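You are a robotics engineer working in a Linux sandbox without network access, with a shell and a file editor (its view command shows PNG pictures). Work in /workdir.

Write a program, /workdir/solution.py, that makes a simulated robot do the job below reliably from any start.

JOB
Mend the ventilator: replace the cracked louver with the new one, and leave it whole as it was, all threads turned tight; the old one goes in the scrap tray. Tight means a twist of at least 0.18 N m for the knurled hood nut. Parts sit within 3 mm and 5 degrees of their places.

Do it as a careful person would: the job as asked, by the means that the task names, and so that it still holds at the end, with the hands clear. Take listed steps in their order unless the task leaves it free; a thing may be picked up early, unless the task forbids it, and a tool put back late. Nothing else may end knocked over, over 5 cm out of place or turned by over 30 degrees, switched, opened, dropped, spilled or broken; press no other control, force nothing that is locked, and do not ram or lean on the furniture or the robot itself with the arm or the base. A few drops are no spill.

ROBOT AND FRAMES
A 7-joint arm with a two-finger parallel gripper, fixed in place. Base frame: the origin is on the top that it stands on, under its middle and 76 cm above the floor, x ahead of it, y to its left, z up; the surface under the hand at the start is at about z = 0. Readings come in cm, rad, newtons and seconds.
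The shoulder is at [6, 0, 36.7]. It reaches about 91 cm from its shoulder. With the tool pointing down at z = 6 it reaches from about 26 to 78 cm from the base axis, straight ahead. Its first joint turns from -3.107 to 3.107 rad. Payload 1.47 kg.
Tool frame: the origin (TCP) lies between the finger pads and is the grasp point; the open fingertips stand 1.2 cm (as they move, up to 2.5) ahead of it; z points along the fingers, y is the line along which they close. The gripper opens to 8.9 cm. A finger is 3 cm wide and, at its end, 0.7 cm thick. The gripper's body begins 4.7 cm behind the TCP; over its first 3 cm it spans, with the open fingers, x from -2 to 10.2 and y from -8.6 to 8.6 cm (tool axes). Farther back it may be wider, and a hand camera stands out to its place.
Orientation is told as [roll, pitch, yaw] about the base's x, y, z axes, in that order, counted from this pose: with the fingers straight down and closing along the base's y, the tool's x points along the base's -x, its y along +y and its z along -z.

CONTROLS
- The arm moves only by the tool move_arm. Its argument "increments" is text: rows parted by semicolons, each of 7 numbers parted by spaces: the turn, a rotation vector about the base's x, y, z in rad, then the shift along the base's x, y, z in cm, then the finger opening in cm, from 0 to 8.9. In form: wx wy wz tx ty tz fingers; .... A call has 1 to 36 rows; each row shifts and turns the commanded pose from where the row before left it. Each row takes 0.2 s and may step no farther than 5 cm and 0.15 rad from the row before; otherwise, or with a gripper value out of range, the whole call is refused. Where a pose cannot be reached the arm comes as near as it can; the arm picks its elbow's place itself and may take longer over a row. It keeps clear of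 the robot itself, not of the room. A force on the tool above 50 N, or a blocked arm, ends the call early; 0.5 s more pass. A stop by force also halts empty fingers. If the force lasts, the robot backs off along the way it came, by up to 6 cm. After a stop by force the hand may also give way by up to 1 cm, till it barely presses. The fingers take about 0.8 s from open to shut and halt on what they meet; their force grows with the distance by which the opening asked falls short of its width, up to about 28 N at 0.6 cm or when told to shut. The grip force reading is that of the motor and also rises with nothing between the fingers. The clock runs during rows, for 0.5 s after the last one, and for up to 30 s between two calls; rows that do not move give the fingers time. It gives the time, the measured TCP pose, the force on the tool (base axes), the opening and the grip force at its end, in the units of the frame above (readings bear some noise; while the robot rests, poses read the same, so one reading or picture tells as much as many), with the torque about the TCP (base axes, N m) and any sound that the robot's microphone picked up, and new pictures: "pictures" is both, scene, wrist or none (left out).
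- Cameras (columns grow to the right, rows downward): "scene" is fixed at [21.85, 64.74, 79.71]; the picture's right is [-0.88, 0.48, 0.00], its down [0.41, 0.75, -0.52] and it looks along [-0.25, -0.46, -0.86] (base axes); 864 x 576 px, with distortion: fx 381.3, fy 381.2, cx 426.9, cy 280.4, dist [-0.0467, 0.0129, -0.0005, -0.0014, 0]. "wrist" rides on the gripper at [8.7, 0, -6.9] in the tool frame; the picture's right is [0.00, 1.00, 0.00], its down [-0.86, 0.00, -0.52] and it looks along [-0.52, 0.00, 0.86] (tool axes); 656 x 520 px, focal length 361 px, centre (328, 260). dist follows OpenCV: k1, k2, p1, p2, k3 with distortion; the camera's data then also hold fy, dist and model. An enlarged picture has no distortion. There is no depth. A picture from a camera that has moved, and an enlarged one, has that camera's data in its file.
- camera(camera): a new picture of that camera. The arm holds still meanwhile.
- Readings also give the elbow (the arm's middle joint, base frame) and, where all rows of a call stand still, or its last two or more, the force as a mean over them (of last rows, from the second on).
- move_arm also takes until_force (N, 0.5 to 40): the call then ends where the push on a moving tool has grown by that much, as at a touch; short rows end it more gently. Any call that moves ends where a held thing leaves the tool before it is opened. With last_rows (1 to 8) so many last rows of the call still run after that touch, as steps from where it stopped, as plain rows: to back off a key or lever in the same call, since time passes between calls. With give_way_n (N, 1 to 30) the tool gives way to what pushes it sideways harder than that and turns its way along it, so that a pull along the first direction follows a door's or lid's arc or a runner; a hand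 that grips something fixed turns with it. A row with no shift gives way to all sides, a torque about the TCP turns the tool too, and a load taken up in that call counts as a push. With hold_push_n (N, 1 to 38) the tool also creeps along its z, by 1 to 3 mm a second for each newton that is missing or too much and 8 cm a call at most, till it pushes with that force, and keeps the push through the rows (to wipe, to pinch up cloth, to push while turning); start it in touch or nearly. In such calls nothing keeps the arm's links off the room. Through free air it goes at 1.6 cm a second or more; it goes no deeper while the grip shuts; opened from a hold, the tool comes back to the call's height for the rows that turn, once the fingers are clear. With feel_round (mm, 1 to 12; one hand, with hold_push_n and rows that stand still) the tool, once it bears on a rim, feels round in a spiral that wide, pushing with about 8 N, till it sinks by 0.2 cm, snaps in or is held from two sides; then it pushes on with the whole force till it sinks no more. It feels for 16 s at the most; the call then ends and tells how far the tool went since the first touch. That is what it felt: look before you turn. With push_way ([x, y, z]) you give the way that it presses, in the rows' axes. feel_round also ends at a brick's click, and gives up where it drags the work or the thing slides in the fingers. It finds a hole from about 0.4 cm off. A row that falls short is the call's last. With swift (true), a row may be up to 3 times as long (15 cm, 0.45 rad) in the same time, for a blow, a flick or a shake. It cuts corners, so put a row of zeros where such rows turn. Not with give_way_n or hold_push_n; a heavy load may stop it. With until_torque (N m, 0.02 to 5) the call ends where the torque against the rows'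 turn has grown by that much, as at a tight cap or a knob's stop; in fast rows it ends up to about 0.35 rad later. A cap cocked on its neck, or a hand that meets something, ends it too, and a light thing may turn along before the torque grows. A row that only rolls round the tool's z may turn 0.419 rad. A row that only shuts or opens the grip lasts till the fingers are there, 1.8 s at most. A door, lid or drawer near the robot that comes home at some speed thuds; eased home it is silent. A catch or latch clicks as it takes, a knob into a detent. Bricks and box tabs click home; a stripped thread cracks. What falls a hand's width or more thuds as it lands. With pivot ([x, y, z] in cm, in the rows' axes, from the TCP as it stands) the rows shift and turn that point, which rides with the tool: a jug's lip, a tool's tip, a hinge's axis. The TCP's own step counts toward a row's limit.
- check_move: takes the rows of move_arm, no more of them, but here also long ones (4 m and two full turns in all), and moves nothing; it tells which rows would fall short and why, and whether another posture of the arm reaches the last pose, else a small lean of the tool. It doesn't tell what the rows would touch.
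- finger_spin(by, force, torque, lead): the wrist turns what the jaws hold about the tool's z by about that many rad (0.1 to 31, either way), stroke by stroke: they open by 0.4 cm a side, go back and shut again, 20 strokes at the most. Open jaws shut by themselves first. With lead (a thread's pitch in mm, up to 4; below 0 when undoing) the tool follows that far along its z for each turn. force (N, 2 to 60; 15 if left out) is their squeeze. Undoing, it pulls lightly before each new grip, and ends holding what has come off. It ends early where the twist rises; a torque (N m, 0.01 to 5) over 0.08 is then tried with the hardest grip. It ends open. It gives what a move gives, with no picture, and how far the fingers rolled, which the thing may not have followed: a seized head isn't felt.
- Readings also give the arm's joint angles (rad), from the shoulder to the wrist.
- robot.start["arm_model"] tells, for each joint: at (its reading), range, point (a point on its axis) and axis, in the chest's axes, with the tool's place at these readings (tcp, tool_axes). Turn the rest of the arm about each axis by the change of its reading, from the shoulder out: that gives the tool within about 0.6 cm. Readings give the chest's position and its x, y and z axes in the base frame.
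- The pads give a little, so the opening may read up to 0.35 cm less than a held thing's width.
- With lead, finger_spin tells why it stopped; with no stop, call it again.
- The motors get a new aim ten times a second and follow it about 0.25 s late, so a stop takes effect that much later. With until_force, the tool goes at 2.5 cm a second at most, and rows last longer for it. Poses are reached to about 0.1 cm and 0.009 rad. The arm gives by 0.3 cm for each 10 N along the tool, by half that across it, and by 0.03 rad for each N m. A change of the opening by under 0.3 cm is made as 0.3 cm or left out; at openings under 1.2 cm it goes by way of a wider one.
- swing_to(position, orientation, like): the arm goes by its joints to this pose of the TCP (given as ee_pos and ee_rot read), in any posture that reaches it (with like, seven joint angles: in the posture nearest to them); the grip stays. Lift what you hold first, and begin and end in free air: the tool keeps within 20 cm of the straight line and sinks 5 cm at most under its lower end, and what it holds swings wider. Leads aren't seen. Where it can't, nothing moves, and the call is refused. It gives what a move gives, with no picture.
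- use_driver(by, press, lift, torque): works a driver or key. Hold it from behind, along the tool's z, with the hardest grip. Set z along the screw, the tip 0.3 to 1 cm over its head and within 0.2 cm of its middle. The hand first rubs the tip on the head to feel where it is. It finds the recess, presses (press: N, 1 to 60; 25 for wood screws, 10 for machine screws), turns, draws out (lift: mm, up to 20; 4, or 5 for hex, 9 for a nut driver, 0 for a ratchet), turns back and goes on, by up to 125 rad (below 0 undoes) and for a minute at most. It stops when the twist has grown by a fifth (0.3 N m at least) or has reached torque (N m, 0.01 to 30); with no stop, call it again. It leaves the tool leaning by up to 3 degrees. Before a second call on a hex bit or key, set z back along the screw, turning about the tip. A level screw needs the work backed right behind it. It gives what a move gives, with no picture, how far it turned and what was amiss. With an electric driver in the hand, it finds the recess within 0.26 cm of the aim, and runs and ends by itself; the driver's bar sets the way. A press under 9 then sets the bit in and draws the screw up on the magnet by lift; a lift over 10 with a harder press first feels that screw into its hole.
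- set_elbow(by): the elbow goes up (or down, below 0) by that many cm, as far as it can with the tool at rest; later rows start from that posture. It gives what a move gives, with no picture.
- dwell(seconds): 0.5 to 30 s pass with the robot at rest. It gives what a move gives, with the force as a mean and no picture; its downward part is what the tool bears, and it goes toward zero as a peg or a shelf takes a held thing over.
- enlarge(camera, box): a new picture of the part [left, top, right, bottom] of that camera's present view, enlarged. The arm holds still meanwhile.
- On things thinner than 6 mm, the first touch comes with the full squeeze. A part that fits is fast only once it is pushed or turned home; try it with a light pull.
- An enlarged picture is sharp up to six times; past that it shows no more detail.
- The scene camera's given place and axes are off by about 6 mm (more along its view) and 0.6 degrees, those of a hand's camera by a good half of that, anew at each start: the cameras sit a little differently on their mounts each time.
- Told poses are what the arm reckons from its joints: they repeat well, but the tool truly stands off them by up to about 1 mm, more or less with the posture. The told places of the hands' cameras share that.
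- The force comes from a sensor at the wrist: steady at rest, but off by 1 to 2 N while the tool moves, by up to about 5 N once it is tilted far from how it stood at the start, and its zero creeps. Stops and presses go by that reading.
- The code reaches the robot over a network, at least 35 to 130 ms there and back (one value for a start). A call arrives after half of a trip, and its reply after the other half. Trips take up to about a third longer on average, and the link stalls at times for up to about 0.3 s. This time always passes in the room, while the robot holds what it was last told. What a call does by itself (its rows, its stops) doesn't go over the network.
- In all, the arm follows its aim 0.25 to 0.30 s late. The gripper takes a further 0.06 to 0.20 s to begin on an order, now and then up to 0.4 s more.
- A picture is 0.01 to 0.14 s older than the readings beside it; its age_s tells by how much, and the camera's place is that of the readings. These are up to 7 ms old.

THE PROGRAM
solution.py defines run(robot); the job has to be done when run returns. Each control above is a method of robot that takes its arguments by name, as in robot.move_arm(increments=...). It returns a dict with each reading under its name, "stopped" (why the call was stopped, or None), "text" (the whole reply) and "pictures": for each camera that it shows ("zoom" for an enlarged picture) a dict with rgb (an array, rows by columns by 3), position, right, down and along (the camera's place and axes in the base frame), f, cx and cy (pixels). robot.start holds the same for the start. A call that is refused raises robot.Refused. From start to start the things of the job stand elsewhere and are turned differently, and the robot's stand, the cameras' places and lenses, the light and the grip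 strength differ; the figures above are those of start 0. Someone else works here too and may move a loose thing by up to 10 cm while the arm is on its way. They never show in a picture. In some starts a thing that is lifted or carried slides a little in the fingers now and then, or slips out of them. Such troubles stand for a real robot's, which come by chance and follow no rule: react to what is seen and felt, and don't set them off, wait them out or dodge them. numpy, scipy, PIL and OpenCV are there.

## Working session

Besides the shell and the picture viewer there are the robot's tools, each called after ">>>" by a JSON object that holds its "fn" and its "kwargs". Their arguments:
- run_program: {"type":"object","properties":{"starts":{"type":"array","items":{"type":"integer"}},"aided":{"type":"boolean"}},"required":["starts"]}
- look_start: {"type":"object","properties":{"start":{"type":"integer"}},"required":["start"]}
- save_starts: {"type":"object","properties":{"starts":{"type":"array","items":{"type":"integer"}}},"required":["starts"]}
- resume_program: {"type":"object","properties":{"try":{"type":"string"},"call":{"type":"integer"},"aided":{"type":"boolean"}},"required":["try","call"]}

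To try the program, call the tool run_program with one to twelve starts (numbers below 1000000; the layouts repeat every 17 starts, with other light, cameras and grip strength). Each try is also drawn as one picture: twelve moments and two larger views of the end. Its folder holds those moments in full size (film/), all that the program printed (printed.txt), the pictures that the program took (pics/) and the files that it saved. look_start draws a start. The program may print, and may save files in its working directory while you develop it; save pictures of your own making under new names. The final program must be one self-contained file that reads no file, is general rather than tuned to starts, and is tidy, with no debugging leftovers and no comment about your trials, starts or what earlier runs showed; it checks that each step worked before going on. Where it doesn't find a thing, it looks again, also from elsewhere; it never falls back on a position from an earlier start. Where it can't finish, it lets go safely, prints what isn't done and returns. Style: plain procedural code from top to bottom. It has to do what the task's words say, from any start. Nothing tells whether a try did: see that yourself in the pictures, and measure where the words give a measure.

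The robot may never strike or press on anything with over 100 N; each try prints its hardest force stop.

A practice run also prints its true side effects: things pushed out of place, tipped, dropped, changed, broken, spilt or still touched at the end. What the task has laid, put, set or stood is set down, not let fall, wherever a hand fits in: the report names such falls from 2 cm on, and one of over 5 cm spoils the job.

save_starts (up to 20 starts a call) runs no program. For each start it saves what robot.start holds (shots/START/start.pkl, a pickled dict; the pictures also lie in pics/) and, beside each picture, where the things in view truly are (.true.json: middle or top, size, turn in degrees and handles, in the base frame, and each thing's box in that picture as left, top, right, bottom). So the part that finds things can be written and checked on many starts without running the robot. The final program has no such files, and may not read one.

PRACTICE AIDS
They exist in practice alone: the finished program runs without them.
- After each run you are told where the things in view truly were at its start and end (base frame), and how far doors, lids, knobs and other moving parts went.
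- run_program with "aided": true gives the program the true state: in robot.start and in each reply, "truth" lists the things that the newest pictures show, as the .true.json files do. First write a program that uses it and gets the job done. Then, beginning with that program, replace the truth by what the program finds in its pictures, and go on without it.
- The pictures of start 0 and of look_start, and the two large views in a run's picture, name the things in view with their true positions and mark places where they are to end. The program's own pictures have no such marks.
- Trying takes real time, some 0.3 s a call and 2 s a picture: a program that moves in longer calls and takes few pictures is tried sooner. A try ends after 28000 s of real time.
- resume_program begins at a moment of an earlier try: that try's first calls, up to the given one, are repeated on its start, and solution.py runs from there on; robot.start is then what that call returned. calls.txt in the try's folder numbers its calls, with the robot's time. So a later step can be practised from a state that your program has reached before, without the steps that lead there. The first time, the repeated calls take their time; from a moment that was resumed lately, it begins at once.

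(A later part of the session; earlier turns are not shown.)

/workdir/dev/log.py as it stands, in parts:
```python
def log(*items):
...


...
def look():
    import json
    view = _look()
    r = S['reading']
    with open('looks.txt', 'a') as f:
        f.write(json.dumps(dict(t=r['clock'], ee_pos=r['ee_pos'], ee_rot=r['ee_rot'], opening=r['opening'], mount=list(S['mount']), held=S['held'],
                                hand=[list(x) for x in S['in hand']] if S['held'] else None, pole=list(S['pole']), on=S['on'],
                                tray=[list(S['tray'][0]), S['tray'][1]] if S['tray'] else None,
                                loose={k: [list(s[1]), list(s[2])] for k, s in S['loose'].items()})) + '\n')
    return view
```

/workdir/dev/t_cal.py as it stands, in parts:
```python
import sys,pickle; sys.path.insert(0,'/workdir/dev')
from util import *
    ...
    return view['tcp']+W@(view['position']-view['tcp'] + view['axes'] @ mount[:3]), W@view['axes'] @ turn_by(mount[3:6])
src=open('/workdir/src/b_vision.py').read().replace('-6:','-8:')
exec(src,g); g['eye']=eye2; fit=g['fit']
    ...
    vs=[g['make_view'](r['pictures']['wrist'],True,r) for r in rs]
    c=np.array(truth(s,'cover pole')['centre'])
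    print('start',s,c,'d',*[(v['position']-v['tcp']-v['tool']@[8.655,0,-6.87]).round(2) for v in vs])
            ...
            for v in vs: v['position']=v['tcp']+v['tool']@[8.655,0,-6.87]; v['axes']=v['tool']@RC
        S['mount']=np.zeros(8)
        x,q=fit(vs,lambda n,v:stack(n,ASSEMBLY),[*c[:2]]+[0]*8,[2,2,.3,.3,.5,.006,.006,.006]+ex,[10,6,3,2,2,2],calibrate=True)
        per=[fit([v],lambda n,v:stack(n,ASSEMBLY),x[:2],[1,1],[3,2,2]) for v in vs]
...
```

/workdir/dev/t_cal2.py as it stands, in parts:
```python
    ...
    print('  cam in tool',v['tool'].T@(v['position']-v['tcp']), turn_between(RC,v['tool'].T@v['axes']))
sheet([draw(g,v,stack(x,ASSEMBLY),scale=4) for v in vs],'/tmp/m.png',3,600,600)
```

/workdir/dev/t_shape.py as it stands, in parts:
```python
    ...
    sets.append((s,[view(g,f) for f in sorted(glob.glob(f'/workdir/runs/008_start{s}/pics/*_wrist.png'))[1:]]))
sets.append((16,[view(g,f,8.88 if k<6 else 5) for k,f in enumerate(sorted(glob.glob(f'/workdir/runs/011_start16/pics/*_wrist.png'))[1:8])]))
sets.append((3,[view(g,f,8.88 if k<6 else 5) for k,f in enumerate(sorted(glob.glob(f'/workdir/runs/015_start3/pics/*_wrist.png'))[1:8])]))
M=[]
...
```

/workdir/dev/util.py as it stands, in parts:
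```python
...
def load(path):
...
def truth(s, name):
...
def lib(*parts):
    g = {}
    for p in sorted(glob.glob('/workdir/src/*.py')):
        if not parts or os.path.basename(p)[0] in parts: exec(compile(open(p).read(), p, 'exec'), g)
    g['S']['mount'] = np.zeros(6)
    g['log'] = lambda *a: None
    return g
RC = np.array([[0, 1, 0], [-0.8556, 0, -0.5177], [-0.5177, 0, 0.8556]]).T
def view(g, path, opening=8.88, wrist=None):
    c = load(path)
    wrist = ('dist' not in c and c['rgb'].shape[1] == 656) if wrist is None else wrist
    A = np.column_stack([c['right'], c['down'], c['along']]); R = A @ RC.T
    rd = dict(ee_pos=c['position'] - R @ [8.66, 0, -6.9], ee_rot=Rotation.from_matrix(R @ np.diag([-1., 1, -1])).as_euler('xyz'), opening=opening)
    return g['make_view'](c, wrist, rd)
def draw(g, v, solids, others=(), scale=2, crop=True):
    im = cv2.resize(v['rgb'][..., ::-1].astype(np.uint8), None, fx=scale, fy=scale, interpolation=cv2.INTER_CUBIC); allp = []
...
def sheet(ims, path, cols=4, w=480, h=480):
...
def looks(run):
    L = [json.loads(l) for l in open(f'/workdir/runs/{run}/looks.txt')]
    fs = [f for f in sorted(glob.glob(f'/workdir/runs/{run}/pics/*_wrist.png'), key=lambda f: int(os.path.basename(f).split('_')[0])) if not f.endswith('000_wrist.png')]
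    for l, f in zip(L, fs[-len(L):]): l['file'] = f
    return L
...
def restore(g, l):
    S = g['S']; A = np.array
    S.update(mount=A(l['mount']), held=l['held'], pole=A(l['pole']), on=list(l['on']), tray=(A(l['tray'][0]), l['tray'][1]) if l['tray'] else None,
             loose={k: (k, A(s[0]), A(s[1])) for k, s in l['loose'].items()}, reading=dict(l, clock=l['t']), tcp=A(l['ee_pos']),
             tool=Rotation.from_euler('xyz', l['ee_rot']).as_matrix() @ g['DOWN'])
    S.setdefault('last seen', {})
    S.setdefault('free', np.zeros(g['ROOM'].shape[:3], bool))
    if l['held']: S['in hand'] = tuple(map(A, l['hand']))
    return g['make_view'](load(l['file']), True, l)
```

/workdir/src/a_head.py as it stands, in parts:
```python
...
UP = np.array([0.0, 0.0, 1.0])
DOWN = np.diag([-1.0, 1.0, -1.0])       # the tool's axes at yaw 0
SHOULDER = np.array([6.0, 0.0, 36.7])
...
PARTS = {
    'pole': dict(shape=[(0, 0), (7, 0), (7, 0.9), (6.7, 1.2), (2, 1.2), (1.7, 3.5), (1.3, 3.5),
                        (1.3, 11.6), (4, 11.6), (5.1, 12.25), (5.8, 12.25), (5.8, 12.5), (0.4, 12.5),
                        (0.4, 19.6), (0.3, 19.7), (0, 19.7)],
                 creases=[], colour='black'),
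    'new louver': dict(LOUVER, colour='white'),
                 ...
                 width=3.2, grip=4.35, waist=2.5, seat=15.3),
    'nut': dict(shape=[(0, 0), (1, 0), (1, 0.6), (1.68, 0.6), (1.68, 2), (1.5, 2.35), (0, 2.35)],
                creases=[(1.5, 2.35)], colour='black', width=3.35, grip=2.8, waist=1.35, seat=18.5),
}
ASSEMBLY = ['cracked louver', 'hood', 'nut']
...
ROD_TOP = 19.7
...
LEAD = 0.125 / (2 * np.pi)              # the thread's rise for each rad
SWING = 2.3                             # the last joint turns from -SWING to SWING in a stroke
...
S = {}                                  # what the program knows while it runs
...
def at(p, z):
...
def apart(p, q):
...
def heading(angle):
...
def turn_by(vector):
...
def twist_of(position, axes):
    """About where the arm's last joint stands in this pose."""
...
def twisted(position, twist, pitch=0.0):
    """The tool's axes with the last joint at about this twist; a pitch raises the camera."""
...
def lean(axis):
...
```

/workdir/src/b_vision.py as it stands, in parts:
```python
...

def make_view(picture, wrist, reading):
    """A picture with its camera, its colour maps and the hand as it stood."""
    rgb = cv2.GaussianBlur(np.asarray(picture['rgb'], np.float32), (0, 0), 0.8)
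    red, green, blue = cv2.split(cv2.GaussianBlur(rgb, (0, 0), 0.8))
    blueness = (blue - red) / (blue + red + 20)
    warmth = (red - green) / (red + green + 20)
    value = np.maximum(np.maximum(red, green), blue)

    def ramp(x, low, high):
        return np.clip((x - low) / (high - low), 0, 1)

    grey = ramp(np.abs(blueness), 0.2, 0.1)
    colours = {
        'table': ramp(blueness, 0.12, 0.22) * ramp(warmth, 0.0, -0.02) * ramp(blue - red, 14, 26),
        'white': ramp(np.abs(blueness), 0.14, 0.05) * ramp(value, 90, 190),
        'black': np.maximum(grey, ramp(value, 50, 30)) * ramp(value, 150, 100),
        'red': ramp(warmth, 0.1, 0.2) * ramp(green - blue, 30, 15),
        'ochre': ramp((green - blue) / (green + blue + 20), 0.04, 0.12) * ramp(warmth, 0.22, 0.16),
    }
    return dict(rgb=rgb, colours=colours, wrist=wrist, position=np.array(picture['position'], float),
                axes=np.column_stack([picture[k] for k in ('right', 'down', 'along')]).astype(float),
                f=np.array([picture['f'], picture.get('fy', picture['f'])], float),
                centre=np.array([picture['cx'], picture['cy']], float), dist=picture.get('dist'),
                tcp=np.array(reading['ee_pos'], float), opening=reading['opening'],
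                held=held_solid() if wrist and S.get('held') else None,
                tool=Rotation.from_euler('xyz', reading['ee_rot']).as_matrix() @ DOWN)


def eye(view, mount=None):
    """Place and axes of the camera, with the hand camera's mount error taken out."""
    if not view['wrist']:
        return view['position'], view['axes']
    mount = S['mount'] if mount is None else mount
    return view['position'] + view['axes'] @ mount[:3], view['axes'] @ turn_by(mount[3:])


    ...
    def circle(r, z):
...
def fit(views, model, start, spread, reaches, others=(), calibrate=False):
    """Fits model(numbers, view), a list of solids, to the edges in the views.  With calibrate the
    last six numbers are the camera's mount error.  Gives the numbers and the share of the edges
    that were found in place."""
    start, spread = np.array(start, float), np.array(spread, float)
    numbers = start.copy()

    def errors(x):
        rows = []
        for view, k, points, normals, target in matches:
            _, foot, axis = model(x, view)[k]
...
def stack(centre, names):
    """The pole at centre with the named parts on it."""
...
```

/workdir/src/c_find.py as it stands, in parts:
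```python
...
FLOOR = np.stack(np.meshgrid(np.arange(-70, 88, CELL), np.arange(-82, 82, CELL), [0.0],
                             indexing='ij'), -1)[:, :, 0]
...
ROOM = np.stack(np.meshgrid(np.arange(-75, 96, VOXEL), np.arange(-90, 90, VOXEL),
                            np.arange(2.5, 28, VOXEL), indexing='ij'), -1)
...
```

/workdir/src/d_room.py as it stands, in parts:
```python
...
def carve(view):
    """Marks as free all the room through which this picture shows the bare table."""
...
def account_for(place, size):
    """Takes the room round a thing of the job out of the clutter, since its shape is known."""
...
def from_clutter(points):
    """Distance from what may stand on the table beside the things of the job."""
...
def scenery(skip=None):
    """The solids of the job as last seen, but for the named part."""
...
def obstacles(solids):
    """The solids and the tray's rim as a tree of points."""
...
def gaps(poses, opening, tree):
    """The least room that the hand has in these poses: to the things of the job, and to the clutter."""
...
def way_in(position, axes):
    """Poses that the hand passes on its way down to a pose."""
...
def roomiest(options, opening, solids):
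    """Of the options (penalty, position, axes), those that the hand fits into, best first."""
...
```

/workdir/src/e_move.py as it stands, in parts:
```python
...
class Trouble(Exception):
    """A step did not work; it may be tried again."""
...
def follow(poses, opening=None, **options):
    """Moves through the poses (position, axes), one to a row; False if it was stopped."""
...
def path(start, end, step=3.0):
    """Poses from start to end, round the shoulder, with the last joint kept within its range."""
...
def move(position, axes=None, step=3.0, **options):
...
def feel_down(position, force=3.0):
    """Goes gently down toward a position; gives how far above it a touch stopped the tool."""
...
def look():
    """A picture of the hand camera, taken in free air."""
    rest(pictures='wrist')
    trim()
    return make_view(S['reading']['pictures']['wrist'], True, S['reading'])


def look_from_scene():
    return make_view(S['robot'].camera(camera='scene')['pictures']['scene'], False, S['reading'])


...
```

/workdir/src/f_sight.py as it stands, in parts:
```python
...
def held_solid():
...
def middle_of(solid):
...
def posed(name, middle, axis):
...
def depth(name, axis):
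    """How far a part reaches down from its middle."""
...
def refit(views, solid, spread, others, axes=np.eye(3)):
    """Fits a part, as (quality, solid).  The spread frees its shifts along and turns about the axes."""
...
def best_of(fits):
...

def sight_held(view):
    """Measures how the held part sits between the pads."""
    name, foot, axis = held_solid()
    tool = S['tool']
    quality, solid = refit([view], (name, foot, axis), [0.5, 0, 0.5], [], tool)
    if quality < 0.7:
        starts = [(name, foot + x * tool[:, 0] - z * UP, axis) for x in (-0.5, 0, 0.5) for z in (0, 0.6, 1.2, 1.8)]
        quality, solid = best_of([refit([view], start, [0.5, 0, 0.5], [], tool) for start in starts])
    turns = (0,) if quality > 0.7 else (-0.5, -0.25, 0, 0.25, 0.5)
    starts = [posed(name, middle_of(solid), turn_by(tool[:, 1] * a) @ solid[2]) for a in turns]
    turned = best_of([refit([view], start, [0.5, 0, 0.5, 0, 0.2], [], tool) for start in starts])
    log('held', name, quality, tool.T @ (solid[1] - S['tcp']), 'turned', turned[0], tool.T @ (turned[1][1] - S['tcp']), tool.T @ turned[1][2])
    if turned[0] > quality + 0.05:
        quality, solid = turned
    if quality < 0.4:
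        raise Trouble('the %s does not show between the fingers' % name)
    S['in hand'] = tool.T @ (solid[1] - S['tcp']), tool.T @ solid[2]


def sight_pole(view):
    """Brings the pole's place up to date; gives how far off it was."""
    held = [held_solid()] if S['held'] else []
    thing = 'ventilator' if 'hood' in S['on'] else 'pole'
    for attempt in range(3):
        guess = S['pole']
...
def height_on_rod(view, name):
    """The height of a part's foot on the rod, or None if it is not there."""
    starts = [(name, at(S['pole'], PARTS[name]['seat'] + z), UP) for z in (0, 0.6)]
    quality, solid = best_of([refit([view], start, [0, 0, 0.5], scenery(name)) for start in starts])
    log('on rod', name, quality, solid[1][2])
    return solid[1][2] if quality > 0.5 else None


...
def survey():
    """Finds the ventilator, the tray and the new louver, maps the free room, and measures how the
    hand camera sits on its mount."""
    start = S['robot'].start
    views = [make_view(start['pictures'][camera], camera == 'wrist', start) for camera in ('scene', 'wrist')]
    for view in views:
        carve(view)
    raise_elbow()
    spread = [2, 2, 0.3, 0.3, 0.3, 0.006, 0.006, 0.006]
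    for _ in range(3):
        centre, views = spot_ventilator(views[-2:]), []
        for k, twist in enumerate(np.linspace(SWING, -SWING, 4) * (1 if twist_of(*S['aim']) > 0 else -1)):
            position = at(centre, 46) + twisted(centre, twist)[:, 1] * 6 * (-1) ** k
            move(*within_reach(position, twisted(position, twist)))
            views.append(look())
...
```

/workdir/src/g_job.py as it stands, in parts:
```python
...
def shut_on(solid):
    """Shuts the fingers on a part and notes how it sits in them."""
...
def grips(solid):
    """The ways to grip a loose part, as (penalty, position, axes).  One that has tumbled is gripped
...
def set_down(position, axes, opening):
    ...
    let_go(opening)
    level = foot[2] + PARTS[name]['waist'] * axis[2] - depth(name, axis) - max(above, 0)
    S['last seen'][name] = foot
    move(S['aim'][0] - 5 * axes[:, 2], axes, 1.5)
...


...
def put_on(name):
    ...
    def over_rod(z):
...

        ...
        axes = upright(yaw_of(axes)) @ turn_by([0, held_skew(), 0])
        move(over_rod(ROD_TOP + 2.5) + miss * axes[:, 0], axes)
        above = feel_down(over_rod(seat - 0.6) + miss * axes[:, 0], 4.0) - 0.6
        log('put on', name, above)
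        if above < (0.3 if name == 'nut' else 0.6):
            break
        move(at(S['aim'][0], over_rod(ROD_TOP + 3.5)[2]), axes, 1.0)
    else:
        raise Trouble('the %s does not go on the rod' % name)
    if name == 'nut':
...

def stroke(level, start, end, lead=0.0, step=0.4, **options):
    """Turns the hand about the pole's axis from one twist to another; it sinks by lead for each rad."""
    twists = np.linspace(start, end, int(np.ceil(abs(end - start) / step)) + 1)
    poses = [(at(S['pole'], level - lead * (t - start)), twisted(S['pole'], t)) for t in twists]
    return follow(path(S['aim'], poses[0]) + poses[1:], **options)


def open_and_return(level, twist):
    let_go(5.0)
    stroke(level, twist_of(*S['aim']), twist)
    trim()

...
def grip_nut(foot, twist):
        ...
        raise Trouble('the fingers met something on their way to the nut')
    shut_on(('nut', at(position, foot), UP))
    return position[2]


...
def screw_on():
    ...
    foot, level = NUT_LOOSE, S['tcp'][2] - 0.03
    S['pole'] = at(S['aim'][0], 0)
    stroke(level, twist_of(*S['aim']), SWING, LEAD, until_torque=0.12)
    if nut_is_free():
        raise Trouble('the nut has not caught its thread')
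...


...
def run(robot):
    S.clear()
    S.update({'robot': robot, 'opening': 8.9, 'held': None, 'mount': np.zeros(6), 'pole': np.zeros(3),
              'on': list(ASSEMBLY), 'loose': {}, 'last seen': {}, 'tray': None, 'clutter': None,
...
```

```bash
cd /workdir; python3 - <<'EOF'
import re
def sub(path, old, new, n=1):
    s=open(path).read()
    assert s.count(old)>=1, (path, old)
    assert n==0 or s.count(old)==n, (path, old, s.count(old))
    open(path,'w').write(s.replace(old,new))
sub('src/a_head.py', """    'nut': dict(shape=[(0, 0), (1, 0), (1, 0.6), (1.68, 0.6), (1.68, 2), (1.5, 2.35), (0, 2.35)],
                creases=[(1.5, 2.35)], colour='black', width=3.35, grip=2.8, waist=1.35, seat=18.5),""",
"""    'nut': dict(shape=[(0, 0), (1, 0), (1, 0.55), (1.6, 0.55), (1.66, 0.85), (1.66, 1.9), (1.49, 2.3), (0, 2.3)],
                creases=[(1.49, 2.3), (0.42, 0.02)], colour='black',
                width=3.35, grip=2.8, waist=1.35, seat=18.5),""")
sub('src/b_vision.py', """    return dict(rgb=rgb, colours=colours, wrist=wrist, position=np.array(picture['position'], float),
                axes=np.column_stack([picture[k] for k in ('right', 'down', 'along')]).astype(float),
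                f=np.array([picture['f'], picture.get('fy', picture['f'])], float),
                centre=np.array([picture['cx'], picture['cy']], float), dist=picture.get('dist'),
                tcp=np.array(reading['ee_pos'], float), opening=reading['opening'],
                held=held_solid() if wrist and S.get('held') else None,
                tool=Rotation.from_euler('xyz', reading['ee_rot']).as_matrix() @ DOWN)


def eye(view, mount=None):
    \"\"\"Place and axes of the camera, with the hand camera's mount error taken out.\"\"\"
    if not view['wrist']:
        return view['position'], view['axes']
    mount = S['mount'] if mount is None else mount
    return view['position'] + view['axes'] @ mount[:3], view['axes'] @ turn_by(mount[3:])
""", """    return dict(rgb=rgb, colours=colours, wrist=wrist, camera=camera_of(picture),
                f=np.array([picture['f'], picture.get('fy', picture['f'])], float),
                centre=np.array([picture['cx'], picture['cy']], float), dist=picture.get('dist'),
                tcp=S['tcp'], tool=S['tool'], opening=S['reading']['opening'],
                held=held_solid() if wrist and S['held'] else None)


def eye(view, mount=None):
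    \"\"\"Place and axes of the camera.  The mount holds the hand camera's errors: a shift and a turn
    on the gripper, and a tilt of the whole hand against its told pose.\"\"\"
    if not view['wrist']:
        return view['camera']
    mount = S['mount'] if mount is None else mount
    position, axes = S['hand camera']
    tool = turn_by(at(mount[6:], 0)) @ view['tool']
    return view['tcp'] + tool @ (position + mount[:3]), tool @ axes @ turn_by(mount[3:6])
""")
sub('src/b_vision.py', """def make_view(picture, wrist, reading):
""", """def camera_of(picture):
    axes = np.column_stack([picture[k] for k in ('right', 'down', 'along')])
    return np.array(picture['position'], float), Rotation.from_matrix(axes).as_matrix()


def make_view(camera):
""")
sub('src/b_vision.py', """    rgb = cv2.GaussianBlur(np.asarray(picture['rgb'], np.float32), (0, 0), 0.8)
""", """    picture, wrist = S['reading']['pictures'][camera], camera == 'wrist'
    rgb = cv2.GaussianBlur(np.asarray(picture['rgb'], np.float32), (0, 0), 0.8)
""")
sub('src/b_vision.py', '''"""A picture with its camera, its colour maps and the hand as it stood."""''', '''"""The newest picture of a camera, with its colour maps and the hand as it stood."""''')
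sub('src/b_vision.py', "[-6:]", "[-8:]", 2)
sub('src/b_vision.py', "last six numbers are the camera's mount error.", "last eight numbers are the camera's mount.")
sub('src/e_move.py', """    return make_view(S['reading']['pictures']['wrist'], True, S['reading'])


def look_from_scene():
    return make_view(S['robot'].camera(camera='scene')['pictures']['scene'], False, S['reading'])
""", """    return make_view('wrist')
""")
sub('src/f_sight.py', """    start = S['robot'].start
    views = [make_view(start['pictures'][camera], camera == 'wrist', start) for camera in ('scene', 'wrist')]
""", """    views = [make_view('scene'), make_view('wrist')]
    position, axes = views[1]['camera']
    S['hand camera'] = S['tool'].T @ (position - S['tcp']), S['tool'].T @ axes
""")
sub('src/f_sight.py', "spread = [2, 2, 0.3, 0.3, 0.3, 0.006, 0.006, 0.006]", "spread = [2, 2] + [0.4] * 3 + [0.006] * 3 + [0.003] * 2")
sub('src/f_sight.py', "np.zeros(6)\n        centre = spot", "np.zeros(8)\n        centre = spot")
sub('src/g_job.py', "'mount': np.zeros(6)", "'mount': np.zeros(8)")
EOF
cat > dev/ed.py <<'EOF'
def sub(path, old, new, n=1):
    s=open('/workdir/'+path).read()
    assert s.count(old)>=1, (path, old)
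    assert n==0 or s.count(old)==n, (path, old, s.count(old))
    open('/workdir/'+path,'w').write(s.replace(old,new))
def func(path, name, new):
    """replace a top-level def"""
    import re
    s=open('/workdir/'+path).read()
    m=re.search(r'^def %s\(.*?(?=\n\n\n|\Z)'%name, s, re.S|re.M)
    assert m, name
    if new.strip(): s=s[:m.start()]+new.strip('\n')+s[m.end():]
    else: s=s[:m.start()]+s[m.end():].lstrip('\n')
    open('/workdir/'+path,'w').write(s)
EOF
python3 - <<'EOF'
import sys; sys.path.insert(0,'/workdir/dev')
from ed import *
sub('dev/util.py',"g['S']['mount'] = np.zeros(6)","g['S'].update({'mount': np.zeros(8), 'held': None, 'hand camera': (np.array([8.655, 0, -6.87]), Rotation.from_matrix(RC).as_matrix()), 'tray': None, 'loose': {}})")
sub('dev/util.py',"    return g['make_view'](c, wrist, rd)\n","    return view_of(g, dict(rd, pictures={'wrist' if wrist else 'scene': c}), 'wrist' if wrist else 'scene')\ndef view_of(g, r, cam='wrist'):\n    g['note'](r); return g['make_view'](cam)\n")
sub('dev/util.py',"    return g['make_view'](load(l['file']), True, l)","    S['hand camera'] = tuple(map(A, l['cam']))\n    return view_of(g, dict(l, clock=l['t'], pictures={'wrist': load(l['file'])}))")
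sub('dev/log.py',"held=S['held'],","held=S['held'], cam=[x.tolist() for x in S['hand camera']],")
EOF
cat > dev/t_shape2.py <<'EOF'
import sys,pickle; sys.path.insert(0,'/workdir/dev')
from util import *
np.set_printoptions(suppress=True,precision=3,linewidth=200)
g=lib(); S=g['S']; globals().update({k:v for k,v in g.items() if not k.startswith('__')})
def calib(run,s):
    vs=[view(g,f) for f in sorted(glob.glob(f'/workdir/runs/{run}/pics/*_wrist.png'))[1:7]]
    S['mount']=np.zeros(8); c=at(truth(s,'cover pole')['centre'],0)
    x,q=fit(vs,lambda n,v:stack(n,ASSEMBLY),[*c[:2]]+[0]*8,[2, 2] + [0.4] * 3 + [0.006] * 3 + [0.003] * 2,[10,6,3,2,2],calibrate=True)
    print(run,x,round(q,2),[round(fit([v],lambda n,v:stack(n,ASSEMBLY),x[:2],[1,1],[3,2,2])[1],2) for v in vs]); return at(x,0)
def report():
    ims=[]
    for run,s,ks in [('011_start16',16,[-1]),('015_start3',3,[89,199,202,229,247,249,276])]:
        c=calib(run,s); fs=sorted(glob.glob(f'/workdir/runs/{run}/pics/*_wrist.png'))
        for k in ks:
            v=view(g,fs[-1] if k<0 else f'/workdir/runs/{run}/pics/{k:03d}_wrist.png',3.35); T=v['tool']
            st=('nut',v['tcp']+T@[0,0,2.8],-T[:,2]); o=[]
            for sp in ([0,0,.5],[.5,0,.5,0,.2],[.5,0,.5]):
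                q,so=refit([v],st,sp,[],T); o.append('%.2f %s %.2f'%(q,(T.T@(so[1]-v['tcp']))[[0,2]],(T.T@so[2])[0]))
            v['rgb']=(v['rgb']/255)**.6*255
            ims.append(draw(g,v,[so],scale=4))
            print('  held',k,' | '.join(o))
        S.update(pole=c,on=ASSEMBLY,loose={})
        for f in (fs[7:12] if s==16 else [fs[7],fs[8],fs[9]]+[f'/workdir/runs/{run}/pics/{k:03d}_wrist.png' for k in (210,257)]):
            v=view(g,f,5); x,q0=fit([v],lambda n,v:stack(n,ASSEMBLY[:2]),c[:2],[1,1],[4,2,2],[('nut',at(c,18.8),UP)]); o=[]
            for sp in ([0,0,.5],[.5,.5,.5]):
                q,so=best_of([refit([v],('nut',at(x,z),UP),sp,stack(x,ASSEMBLY[:2])) for z in (18.5,19.1)]); o.append('%.2f %s'%(q,v['tool'].T@(so[1]-at(x,0))))
            if s==3:
                v['rgb']=(v['rgb']/255)**.6*255; ims.append(draw(g,v,[so],scale=4))
            print('  rod',f[-13:-10],x,'%.2f'%q0,' | '.join(o))
    sheet(ims[:12],'/tmp/m.png',4,440,440)
if __name__=='__main__': report()
EOF
python3 dev/t_shape2.py
```

```text
011_start16 [51.115 29.425  0.473  0.354 -0.4   -0.003  0.005  0.001  0.001 -0.001] 0.91 [0.92, 0.92, 0.94, 0.96, 0.87, 0.85]
  held -1 0.65 [0.    2.793] -0.00 | 0.67 [-0.092  2.867] 0.00 | 0.67 [-0.088  2.865] -0.00
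  rod 031 [51.124 29.433] 0.86 0.65 [ -0.085   0.057 -18.44 ] | 0.64 [ -0.105   0.054 -18.425]
  rod 061 [51.122 29.431] 0.88 0.58 [  0.001   0.087 -18.626] | 0.61 [  0.028   0.091 -18.647]
  rod 084 [51.118 29.426] 0.87 0.55 [  0.105  -0.046 -18.822] | 0.58 [  0.125  -0.044 -18.836]
  rod 106 [51.105 29.444] 0.86 0.60 [ -0.024   0.101 -19.011] | 0.57 [  0.021   0.107 -19.044]
  rod 132 [51.146 29.432] 0.84 0.62 [  0.045   0.068 -19.187] | 0.59 [  0.092   0.078 -19.22 ]
015_start3 [45.074 25.356  0.238 -0.487 -0.914  0.002 -0.    -0.003  0.006  0.004] 0.9 [0.92, 0.94, 0.92, 0.91, 0.83, 0.9]
  held 89 0.68 [0.    2.751] -0.00 | 0.73 [0.094 2.692] -0.02 | 0.69 [0.013 2.744] -0.00
  held 199 0.44 [0.    2.693] -0.00 | 0.72 [-0.192  2.839] 0.00 | 0.71 [-0.185  2.836] -0.00
  held 202 0.53 [0.    2.697] 0.00 | 0.68 [-0.141  2.809] -0.01 | 0.69 [-0.154  2.811] 0.00
  held 229 0.60 [0.    2.647] 0.00 | 0.68 [-0.053  2.69 ] -0.01 | 0.79 [-0.124  2.74 ] 0.00
  held 247 0.38 [0.    2.621] -0.00 | 0.77 [-0.292  2.842] 0.00 | 0.77 [-0.278  2.832] -0.00
  held 249 0.46 [0.    2.621] -0.00 | 0.76 [-0.179  2.758] -0.01 | 0.72 [-0.221  2.782] -0.00
  held 276 0.66 [0.    2.725] 0.00 | 0.73 [-0.049  2.769] -0.01 | 0.75 [-0.086  2.795] 0.00
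  rod 021 [45.055 25.383] 0.87 0.74 [  0.032   0.029 -18.414] | 0.83 [  0.15    0.01  -18.563]
  rod 043 [45.046 25.399] 0.79 0.71 [  0.049  -0.009 -18.713] | 0.70 [  0.025  -0.018 -18.691]
  rod 065 [45.093 25.391] 0.77 0.74 [  0.072   0.019 -18.97 ] | 0.70 [  0.066   0.024 -18.965]
  rod 210 [45.12  25.298] 0.63 0.74 [ -0.035  -0.031 -19.23 ] | 0.68 [ -0.094  -0.031 -19.178]
  rod 257 [45.111 25.231] 0.67 0.67 [  0.017  -0.005 -19.215] | 0.75 [ -0.025  -0.002 -19.183]
```

View /tmp/m.png

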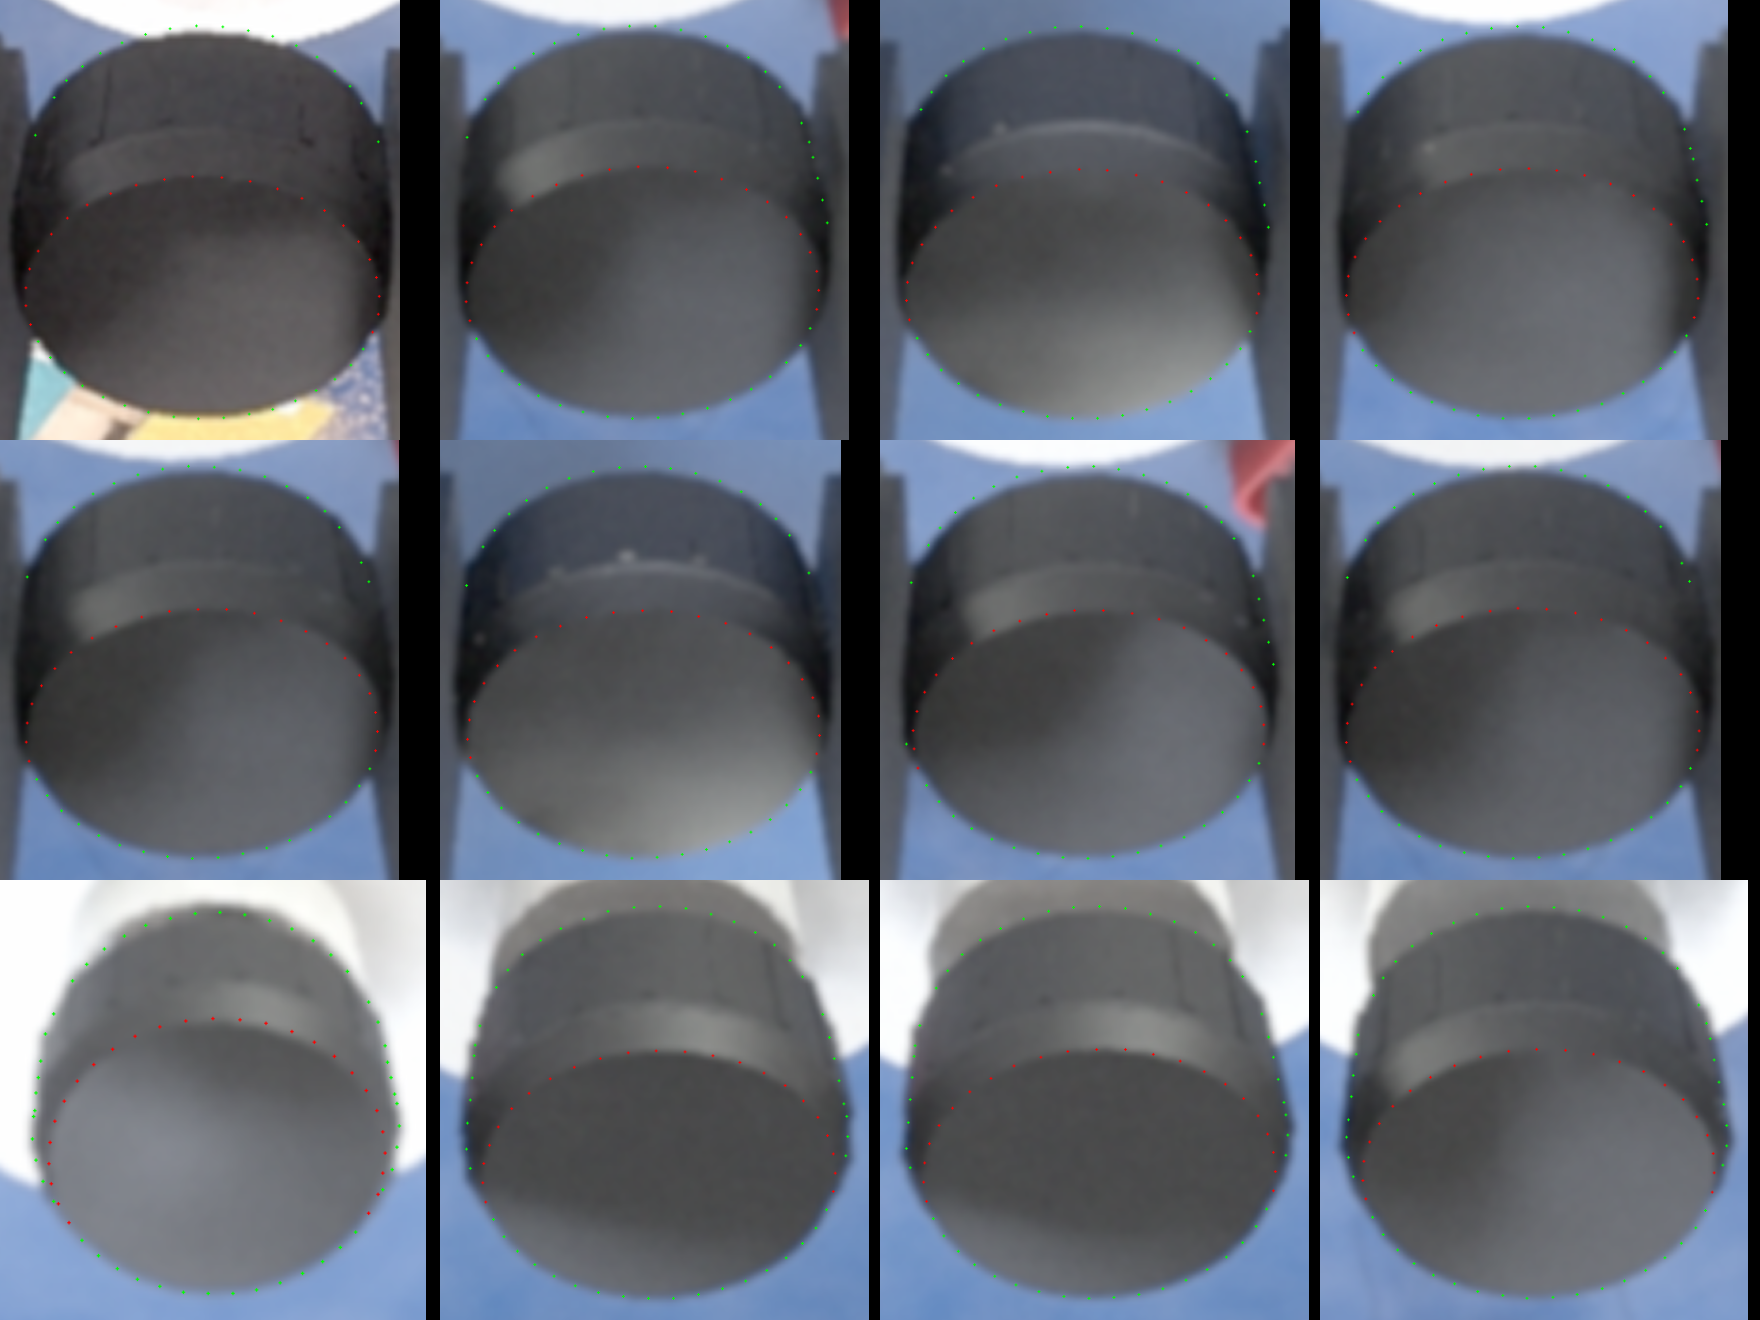

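```bash
cd /workdir; python3 - <<'EOF'
import sys; sys.path.insert(0,'/workdir/dev')
from ed import *
sub('src/a_head.py',"(1, 0.55), (1.6, 0.55)","(1, 0.6), (1.6, 0.6)")
func('src/f_sight.py','sight_held','''
def sight_held(view):
    """Measures how the held part sits between the pads.  It may have slid along the fingers; a shift
    across them or a turn is believed only where it fits clearly better."""
    name, foot, axis = held_solid()
    tool = S['tool']
    quality, solid = refit([view], (name, foot, axis), [0, 0, 0.5], [], tool)
    trials = [(0.07, [0.5, 0, 0.5], [(0, 0, 0)]), (0.1, [0.5, 0, 0.5, 0, 0.2], [(0, 0, 0)])]
    if quality < 0.62:
        trials = [(0.0, [0, 0, 0.5], [(0, z, 0) for z in (-0.5, 0.5, 1.0, 1.5, 2.0)]),
                  (0.07, [0.5, 0, 0.5], [(x, 0, 0) for x in (-0.6, 0, 0.6)]),
                  (0.1, [0.5, 0, 0.5, 0, 0.2], [(0, 0, a) for a in (-0.5, -0.25, 0, 0.25, 0.5)])]
    for margin, spread, changes in trials:
        starts = [posed(name, middle_of(solid) + tool @ [x, 0, z], turn_by(tool[:, 1] * a) @ solid[2])
                  for x, z, a in changes]
        found = best_of([refit([view], start, spread, [], tool) for start in starts])
        log('  held?', quality, found[0], tool.T @ (found[1][1] - S['tcp']), tool.T @ found[1][2])
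        if found[0] > quality + margin:
            quality, solid = found
    log('held', name, quality, tool.T @ (solid[1] - S['tcp']), tool.T @ solid[2])
    if quality < 0.4:
        raise Trouble('the %s does not show between the fingers' % name)
    S['in hand'] = tool.T @ (solid[1] - S['tcp']), tool.T @ solid[2]
''')
sub('src/f_sight.py',"return solid[1][2] if quality > 0.5 else None","return solid[1][2] if quality > 0.42 else None")
func('src/g_job.py','stroke','''
def stroke(level, start, end, lead=0.0, step=0.4, **options):
    """Turns the hand from one twist to another, with the held nut on the pole's axis; it sinks by
    lead for each rad."""
    across = S['in hand'][0][0] if S['held'] else 0.0
    poses = []
    for twist in np.linspace(start, end, int(np.ceil(abs(end - start) / step)) + 1):
        axes = twisted(S['pole'], twist)
        poses.append((at(S['pole'], level - lead * (twist - start)) - across * axes[:, 0], axes))
    return follow(path(S['aim'], poses[0]) + poses[1:], **options)
''')
sub('src/g_job.py',"""    shut_on(('nut', at(position, foot), UP))
    return position[2]""","""    shut_on(('nut', at(position, foot), UP))
    S['in hand'] = PARTS['nut']['grip'] * UP, -UP
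    return position[2]""")
sub('src/g_job.py',"""    S['pole'] = at(S['aim'][0], 0)
    stroke(level, twist_of(*S['aim']), SWING, LEAD, until_torque=0.12)
""","""    stroke(level, twist_of(*S['aim']), SWING, LEAD, 0.14, until_torque=0.12)
""")
sub('src/g_job.py',"""        move(over_rod(ROD_TOP + 2.5) + miss * axes[:, 0], axes)
        above = feel_down(over_rod(seat - 0.6) + miss * axes[:, 0], 4.0) - 0.6
""","""        S['in hand'][0][0] += miss
        move(over_rod(ROD_TOP + 2.5), axes)
        above = feel_down(over_rod(seat - 0.6), 4.0) - 0.6
""")
sub('src/g_job.py',"""        move(at(S['aim'][0], over_rod(ROD_TOP + 3.5)[2]), axes, 1.0)
""","""        move(at(S['aim'][0], over_rod(ROD_TOP + 3.5)[2]), axes, 1.0)
        S['in hand'][0][0] -= miss
""")
sub('src/g_job.py',"""    level = foot[2] + PARTS[name]['waist'] * axis[2] - depth(name, axis) - max(above, 0)
""","")
EOF
cat dev/t_room.py
```

```text
import sys,pickle,time; sys.path.insert(0,'/workdir/dev')
from util import *
np.set_printoptions(suppress=True,precision=2)
ims=[]
for s in [0,1,3,4,7,9,11,12]:
    g=lib(); S=g['S']; globals().update({k:v for k,v in g.items() if not k.startswith('__') and k not in('S',)})
    rs=pickle.load(open(f'/workdir/runs/014_start{s}/survey.pkl','rb'))
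    st=pickle.load(open(f'/workdir/shots/{s}/start.pkl','rb'))
    vs=[make_view(r['pictures']['wrist'],True,r) for r in rs]
    c=at(truth(s,'cover pole')['centre'],0); FULL=['cracked louver','hood','nut']
    t0=time.time()
    x,q=fit(vs,lambda n,v:stack(n,FULL),[*c[:2],0,0,0,0,0,0],[2,2,.3,.3,.3,.006,.006,.006],[10,6,3,2,2],calibrate=True)
    S.update(free=np.zeros(ROOM.shape[:3],bool),bare=np.zeros(FLOOR.shape[:2],bool),clutter=None,pole=at(x,0),on=FULL,loose={},tray=None)
    for v in vs+[make_view(st['pictures'][k],k=='wrist',st) for k in('scene','wrist')]: carve(v)
    L=at(truth(s,'louver')['centre'],0); T=truth(s,'scrap tray'); Tc=at(T.get('top',T.get('centre')),0)
    S['loose']['new louver']=('new louver',L,UP); S['tray']=(Tc,np.radians(T['yaw']))
    account_for(S['pole'],10); account_for(L,6); account_for(Tc,10.5)
    t1=time.time(); P=parking_places('nut'); t2=time.time()
    print(s,x[2:].round(3),round(q,2),'t',round(t1-t0,1),round(t2-t1,1),[(round(p,1),*pl[:2]) for p,pl in P[:3]])
    print('   louver',[(round(a,2),round(apart(b,L),1)) for a,b in candidates(vs[:4],'new louver')],'tray',[(round(a,2),round(apart(b,Tc),1)) for a,b in candidates(vs[:4],'tray')])
    H=(S['clutter']<0).sum(2)*1.5
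    im=cv2.applyColorMap((H*9).astype(np.uint8),cv2.COLORMAP_VIRIDIS); im=cv2.resize(im,None,fx=6,fy=6,interpolation=cv2.INTER_NEAREST)
    px=lambda p:(int((p[1]+90)/1.5*6+3),int((p[0]+75)/1.5*6+3))
    cv2.circle(im,px(S['pole']),28,(255,255,255),1); cv2.circle(im,px(L),11,(255,255,255),1); cv2.circle(im,px(Tc),28,(0,0,255),1); cv2.circle(im,px([6,0]),5,(0,0,255),-1)
    for k,(p,pl) in enumerate(P[:4]): cv2.putText(im,str(k),px(pl),0,.5,(0,255,0),1)
    import glob
    for f in glob.glob(f'/workdir/shots/{s}/pics/*.true.json'):
        for t in json.load(open(f))['things']:
            if 'leaflet' in t['name']:
                u=heading(np.radians(t['yaw'])); w=np.cross(UP,u)
                cv2.polylines(im,[np.array([px(np.array(t['centre'])+a*u*t['size'][0]/2+b*w*t['size'][1]/2) for a,b in((1,1),(1,-1),(-1,-1),(-1,1))])],True,(255,0,255),1)
    a,b=px(S['pole']); im=cv2.copyMakeBorder(im,200,200,200,200,0)[b:b+400,a:a+400]
    ims.append(im[::-1,::-1].copy())
sheet(ims,'/tmp/m.png',4,400,400)
```

```bash
cd /workdir; cat > dev/t_grip.py <<'EOF'
import sys,pickle,time; sys.path.insert(0,'/workdir/dev')
from util import *
np.set_printoptions(suppress=True,precision=2)
def surveyed(s):
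    g=lib(); S=g['S']; globals().update({k:v for k,v in g.items() if not k.startswith('__')})
    rs=pickle.load(open(f'/workdir/runs/014_start{s}/survey.pkl','rb'))
    st=pickle.load(open(f'/workdir/shots/{s}/start.pkl','rb'))
    vs=[view_of(g,r) for r in rs]
    c=at(truth(s,'cover pole')['centre'],0)
    x,q=fit(vs,lambda n,v:stack(n,ASSEMBLY),[*c[:2]]+[0]*8,[2,2]+[.4]*3+[.006]*3+[.003]*2,[10,6,3,2,2],calibrate=True)
    S.update(free=np.zeros(ROOM.shape[:3],bool),bare=np.zeros(FLOOR.shape[:2],bool),clutter=None,pole=at(x,0),on=list(ASSEMBLY),loose={},tray=None)
    for v in vs+[view_of(g,st,k) for k in('scene','wrist')]: carve(v)
    L=at(truth(s,'louver')['centre'],0); T=truth(s,'scrap tray'); Tc=at(T.get('top',T.get('centre')),0)
    S['loose']['new louver']=('new louver',L,UP); S['tray']=(Tc,np.radians(T['yaw']))
    account_for(S['pole'],10); account_for(L,6); account_for(Tc,10.5)
    return g
if __name__=='__main__':
  for s in [3,11,12,1]:
    g=surveyed(s); S=g['S']; n='new louver'; so=S['loose'][n]
    print(s,so[1],apart(so[1],SHOULDER), apart(so[1],S['pole']))
    opts=grips(so); tree=obstacles(scenery(n))
    for m,p,a in roomiest(opts,8.0,scenery(n))[:3]+[o for o in roomiest(opts,8.0,scenery(n)) if lean(-o[2][:,2])<.01][:3]:
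        print('   %.2f tw %.1f pitch %.2f'%(m,twist_of(p,a),-np.arcsin(a[2,0])),np.array(gaps(way_in(p,a),8,tree)))
    print('   upright:',[(round(twist_of(p,a),1),*np.array(gaps(way_in(p,a),8,tree)).round(1)) for _,p,a in opts if lean(-a[:,2])<.01][::2])
EOF
python3 dev/t_grip.py
```

```text
3 [25.8 17.6  0. ] 26.491508073343052 20.680476107208204
   2.41 tw -0.2 pitch 0.45 [3.65 4.51]
   2.12 tw -0.4 pitch 0.45 [4.73 3.56]
   1.96 tw 0.0 pitch 0.30 [2.14 1.53]
   -2.53 tw 0.0 pitch 0.00 [ 5.07 -4.85]
   -2.54 tw -0.2 pitch 0.00 [ 6.12 -4.85]
   -2.55 tw -0.4 pitch 0.00 [ 7.49 -4.85]
   upright: [(np.float64(-2.4), np.float64(9.7), np.float64(-4.8)), (np.float64(-2.0), np.float64(9.0), np.float64(-4.8)), (np.float64(-1.6), np.float64(7.3), np.float64(-4.9)), (np.float64(-1.2), np.float64(6.7), np.float64(-4.9)), (np.float64(-0.8), np.float64(7.5), np.float64(-4.9)), (np.float64(-0.4), np.float64(7.5), np.float64(-4.9)), (np.float64(0.0), np.float64(5.1), np.float64(-4.9)), (np.float64(0.4), np.float64(4.3), np.float64(-4.9)), (np.float64(0.8), np.float64(5.6), np.float64(-4.8)), (np.float64(1.2), np.float64(8.3), np.float64(-4.9)), (np.float64(1.6), np.float64(7.1), np.float64(-4.9)), (np.float64(2.0), np.float64(6.8), np.float64(-4.9)), (np.float64(2.4), np.float64(7.7), np.float64(-4.9))]
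11 [27.  21.9  0. ] 30.341555662160765 26.821651132507824
   4.41 tw 0.0 pitch 0.15 [12.89  1.19]
   4.30 tw 0.2 pitch 0.15 [13.06  1.11]
   4.27 tw -0.2 pitch 0.15 [12.62  1.12]
   0.12 tw 0.0 pitch 0.00 [13.97 -2.8 ]
   0.11 tw 0.2 pitch 0.00 [13.83 -2.8 ]
   0.10 tw 0.4 pitch 0.00 [12.48 -2.8 ]
   upright: [(np.float64(-2.4), np.float64(15.7), np.float64(-2.8)), (np.float64(-2.0), np.float64(15.7), np.float64(-2.8)), (np.float64(-1.6), np.float64(15.7), np.float64(-2.8)), (np.float64(-1.2), np.float64(14.3), np.float64(-2.8)), (np.float64(-0.8), np.float64(13.1), np.float64(-2.8)), (np.float64(-0.4), np.float64(12.9), np.float64(-2.8)), (np.float64(0.0), np.float64(14.0), np.float64(-2.8)), (np.float64(0.4), np.float64(12.5), np.float64(-2.8)), (np.float64(0.8), np.float64(10.7), np.float64(-2.8)), (np.float64(1.2), np.float64(10.6), np.float64(-2.8)), (np.float64(1.6), np.float64(12.3), np.float64(-2.8)), (np.float64(2.0), np.float64(14.1), np.float64(-2.8)), (np.float64(2.4), np.float64(13.0), np.float64(-2.8))]
12 [28.1 21.6  0. ] 30.90258888831161 21.215011689140557
   6.24 tw 0.2 pitch 0.15 [5.65 4.73]
   6.24 tw 0.4 pitch 0.15 [4.21 4.9 ]
   6.20 tw 0.0 pitch 0.15 [7.4  4.43]
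   5.43 tw 0.0 pitch 0.00 [8.06 1.28]
   5.42 tw -0.2 pitch 0.00 [8.71 1.28]
   5.41 tw -0.4 pitch 0.00 [7.94 1.28]
   upright: [(np.float64(-2.4), np.float64(10.2), np.float64(1.3)), (np.float64(-2.0), np.float64(10.2), np.float64(1.3)), (np.float64(-1.6), np.float64(9.5), np.float64(1.3)), (np.float64(-1.2), np.float64(7.9), np.float64(1.3)), (np.float64(-0.8), np.float64(7.3), np.float64(1.3)), (np.float64(-0.4), np.float64(7.9), np.float64(1.3)), (np.float64(0.0), np.float64(8.1), np.float64(1.3)), (np.float64(0.4), np.float64(5.6), np.float64(1.3)), (np.float64(0.8), np.float64(4.8), np.float64(1.3)), (np.float64(1.2), np.float64(6.1), np.float64(1.3)), (np.float64(1.6), np.float64(8.7), np.float64(1.3)), (np.float64(2.0), np.float64(7.7), np.float64(1.3)), (np.float64(2.4), np.float64(7.3), np.float64(1.3))]
1 [ 57.  -50.6   0. ] 71.84260574338879 27.844117544094654
   6.17 tw 2.4 pitch 0.15 [6.19 4.81]
   6.15 tw -0.8 pitch -0.15 [6.2  4.94]
   6.09 tw 2.2 pitch 0.15 [6.19 4.45]
   upright: [(np.float64(-2.4), np.float64(4.9), np.float64(0.4)), (np.float64(-2.0), np.float64(4.9), np.float64(0.3)), (np.float64(-1.6), np.float64(4.9), np.float64(1.5)), (np.float64(-1.2), np.float64(4.9), np.float64(2.4)), (np.float64(-0.8), np.float64(4.9), np.float64(2.4)), (np.float64(-0.4), np.float64(4.9), np.float64(2.4)), (np.float64(0.0), np.float64(4.9), np.float64(2.3)), (np.float64(0.4), np.float64(4.9), np.float64(0.7)), (np.float64(0.8), np.float64(4.9), np.float64(0.5)), (np.float64(1.2), np.float64(4.9), np.float64(0.5)), (np.float64(1.6), np.float64(4.9), np.float64(1.8)), (np.float64(2.0), np.float64(4.9), np.float64(2.4)), (np.float64(2.4), np.float64(4.9), np.float64(2.4))]
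```

```bash
cd /workdir; cat > /tmp/t.py <<'EOF'
import sys; sys.path.insert(0,'/workdir/dev')
import t_grip
from util import *
ims=[]
for s in [3,11,12,1]:
    g=t_grip.surveyed(s); globals().update({k:v for k,v in g.items() if not k.startswith('__')})
    for k in range(2):
        if k: account_for(at(SHOULDER,0),18)
        from_clutter(np.zeros((1,3)))
        H=(S['clutter']<0).sum(2)*1.5
        im=cv2.applyColorMap((H*9).astype(np.uint8),cv2.COLORMAP_VIRIDIS); im=cv2.resize(im,None,fx=4,fy=4,interpolation=cv2.INTER_NEAREST)
        px=lambda p:(int((p[1]+90)/1.5*4+2),int((p[0]+75)/1.5*4+2)); L=S['loose']['new louver'][1]
        cv2.circle(im,px(S['pole']),19,(255,255,255),1); cv2.circle(im,px(L),7,(255,255,255),1); cv2.circle(im,px(S['tray'][0]),19,(0,0,255),1); cv2.circle(im,px([6,0]),5,(0,0,255),-1)
        for f in glob.glob(f'/workdir/shots/{s}/pics/*.true.json'):
            for t in json.load(open(f))['things']:
                if 'leaflet' in t['name']:
                    u=heading(np.radians(t['yaw'])); w=np.cross(UP,u)
                    cv2.polylines(im,[np.array([px(np.array(t['centre'])+a*u*t['size'][0]/2+b*w*t['size'][1]/2) for a,b in((1,1),(1,-1),(-1,-1),(-1,1))])],True,(255,0,255),1)
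        ims.append(im[::-1,::-1].copy())
    n='new louver'; tree=obstacles(scenery(n))
    for m,p,a in roomiest(grips(S['loose'][n]),8.0,scenery(n))[:2]: print(s,'   %.2f tw %.1f pitch %.2f'%(m,twist_of(p,a),-np.arcsin(a[2,0])),np.array(gaps(way_in(p,a),8,tree)))
sheet(ims[::2]+ims[1::2],'/tmp/m.png',4,480,456)
EOF
python3 /tmp/t.py
```

```text
3    7.47 tw -0.2 pitch 0.00 [6.12 5.71]
3    7.46 tw -0.4 pitch 0.00 [7.49 5.71]
11    7.22 tw -0.4 pitch 0.00 [12.94  5.17]
11    7.17 tw -0.6 pitch 0.00 [12.85  5.17]
12    6.24 tw 0.2 pitch 0.15 [5.65 4.73]
12    6.24 tw 0.4 pitch 0.15 [4.21 4.9 ]
1    6.17 tw 2.4 pitch 0.15 [6.19 4.81]
1    6.15 tw -0.8 pitch -0.15 [6.2  4.94]
```

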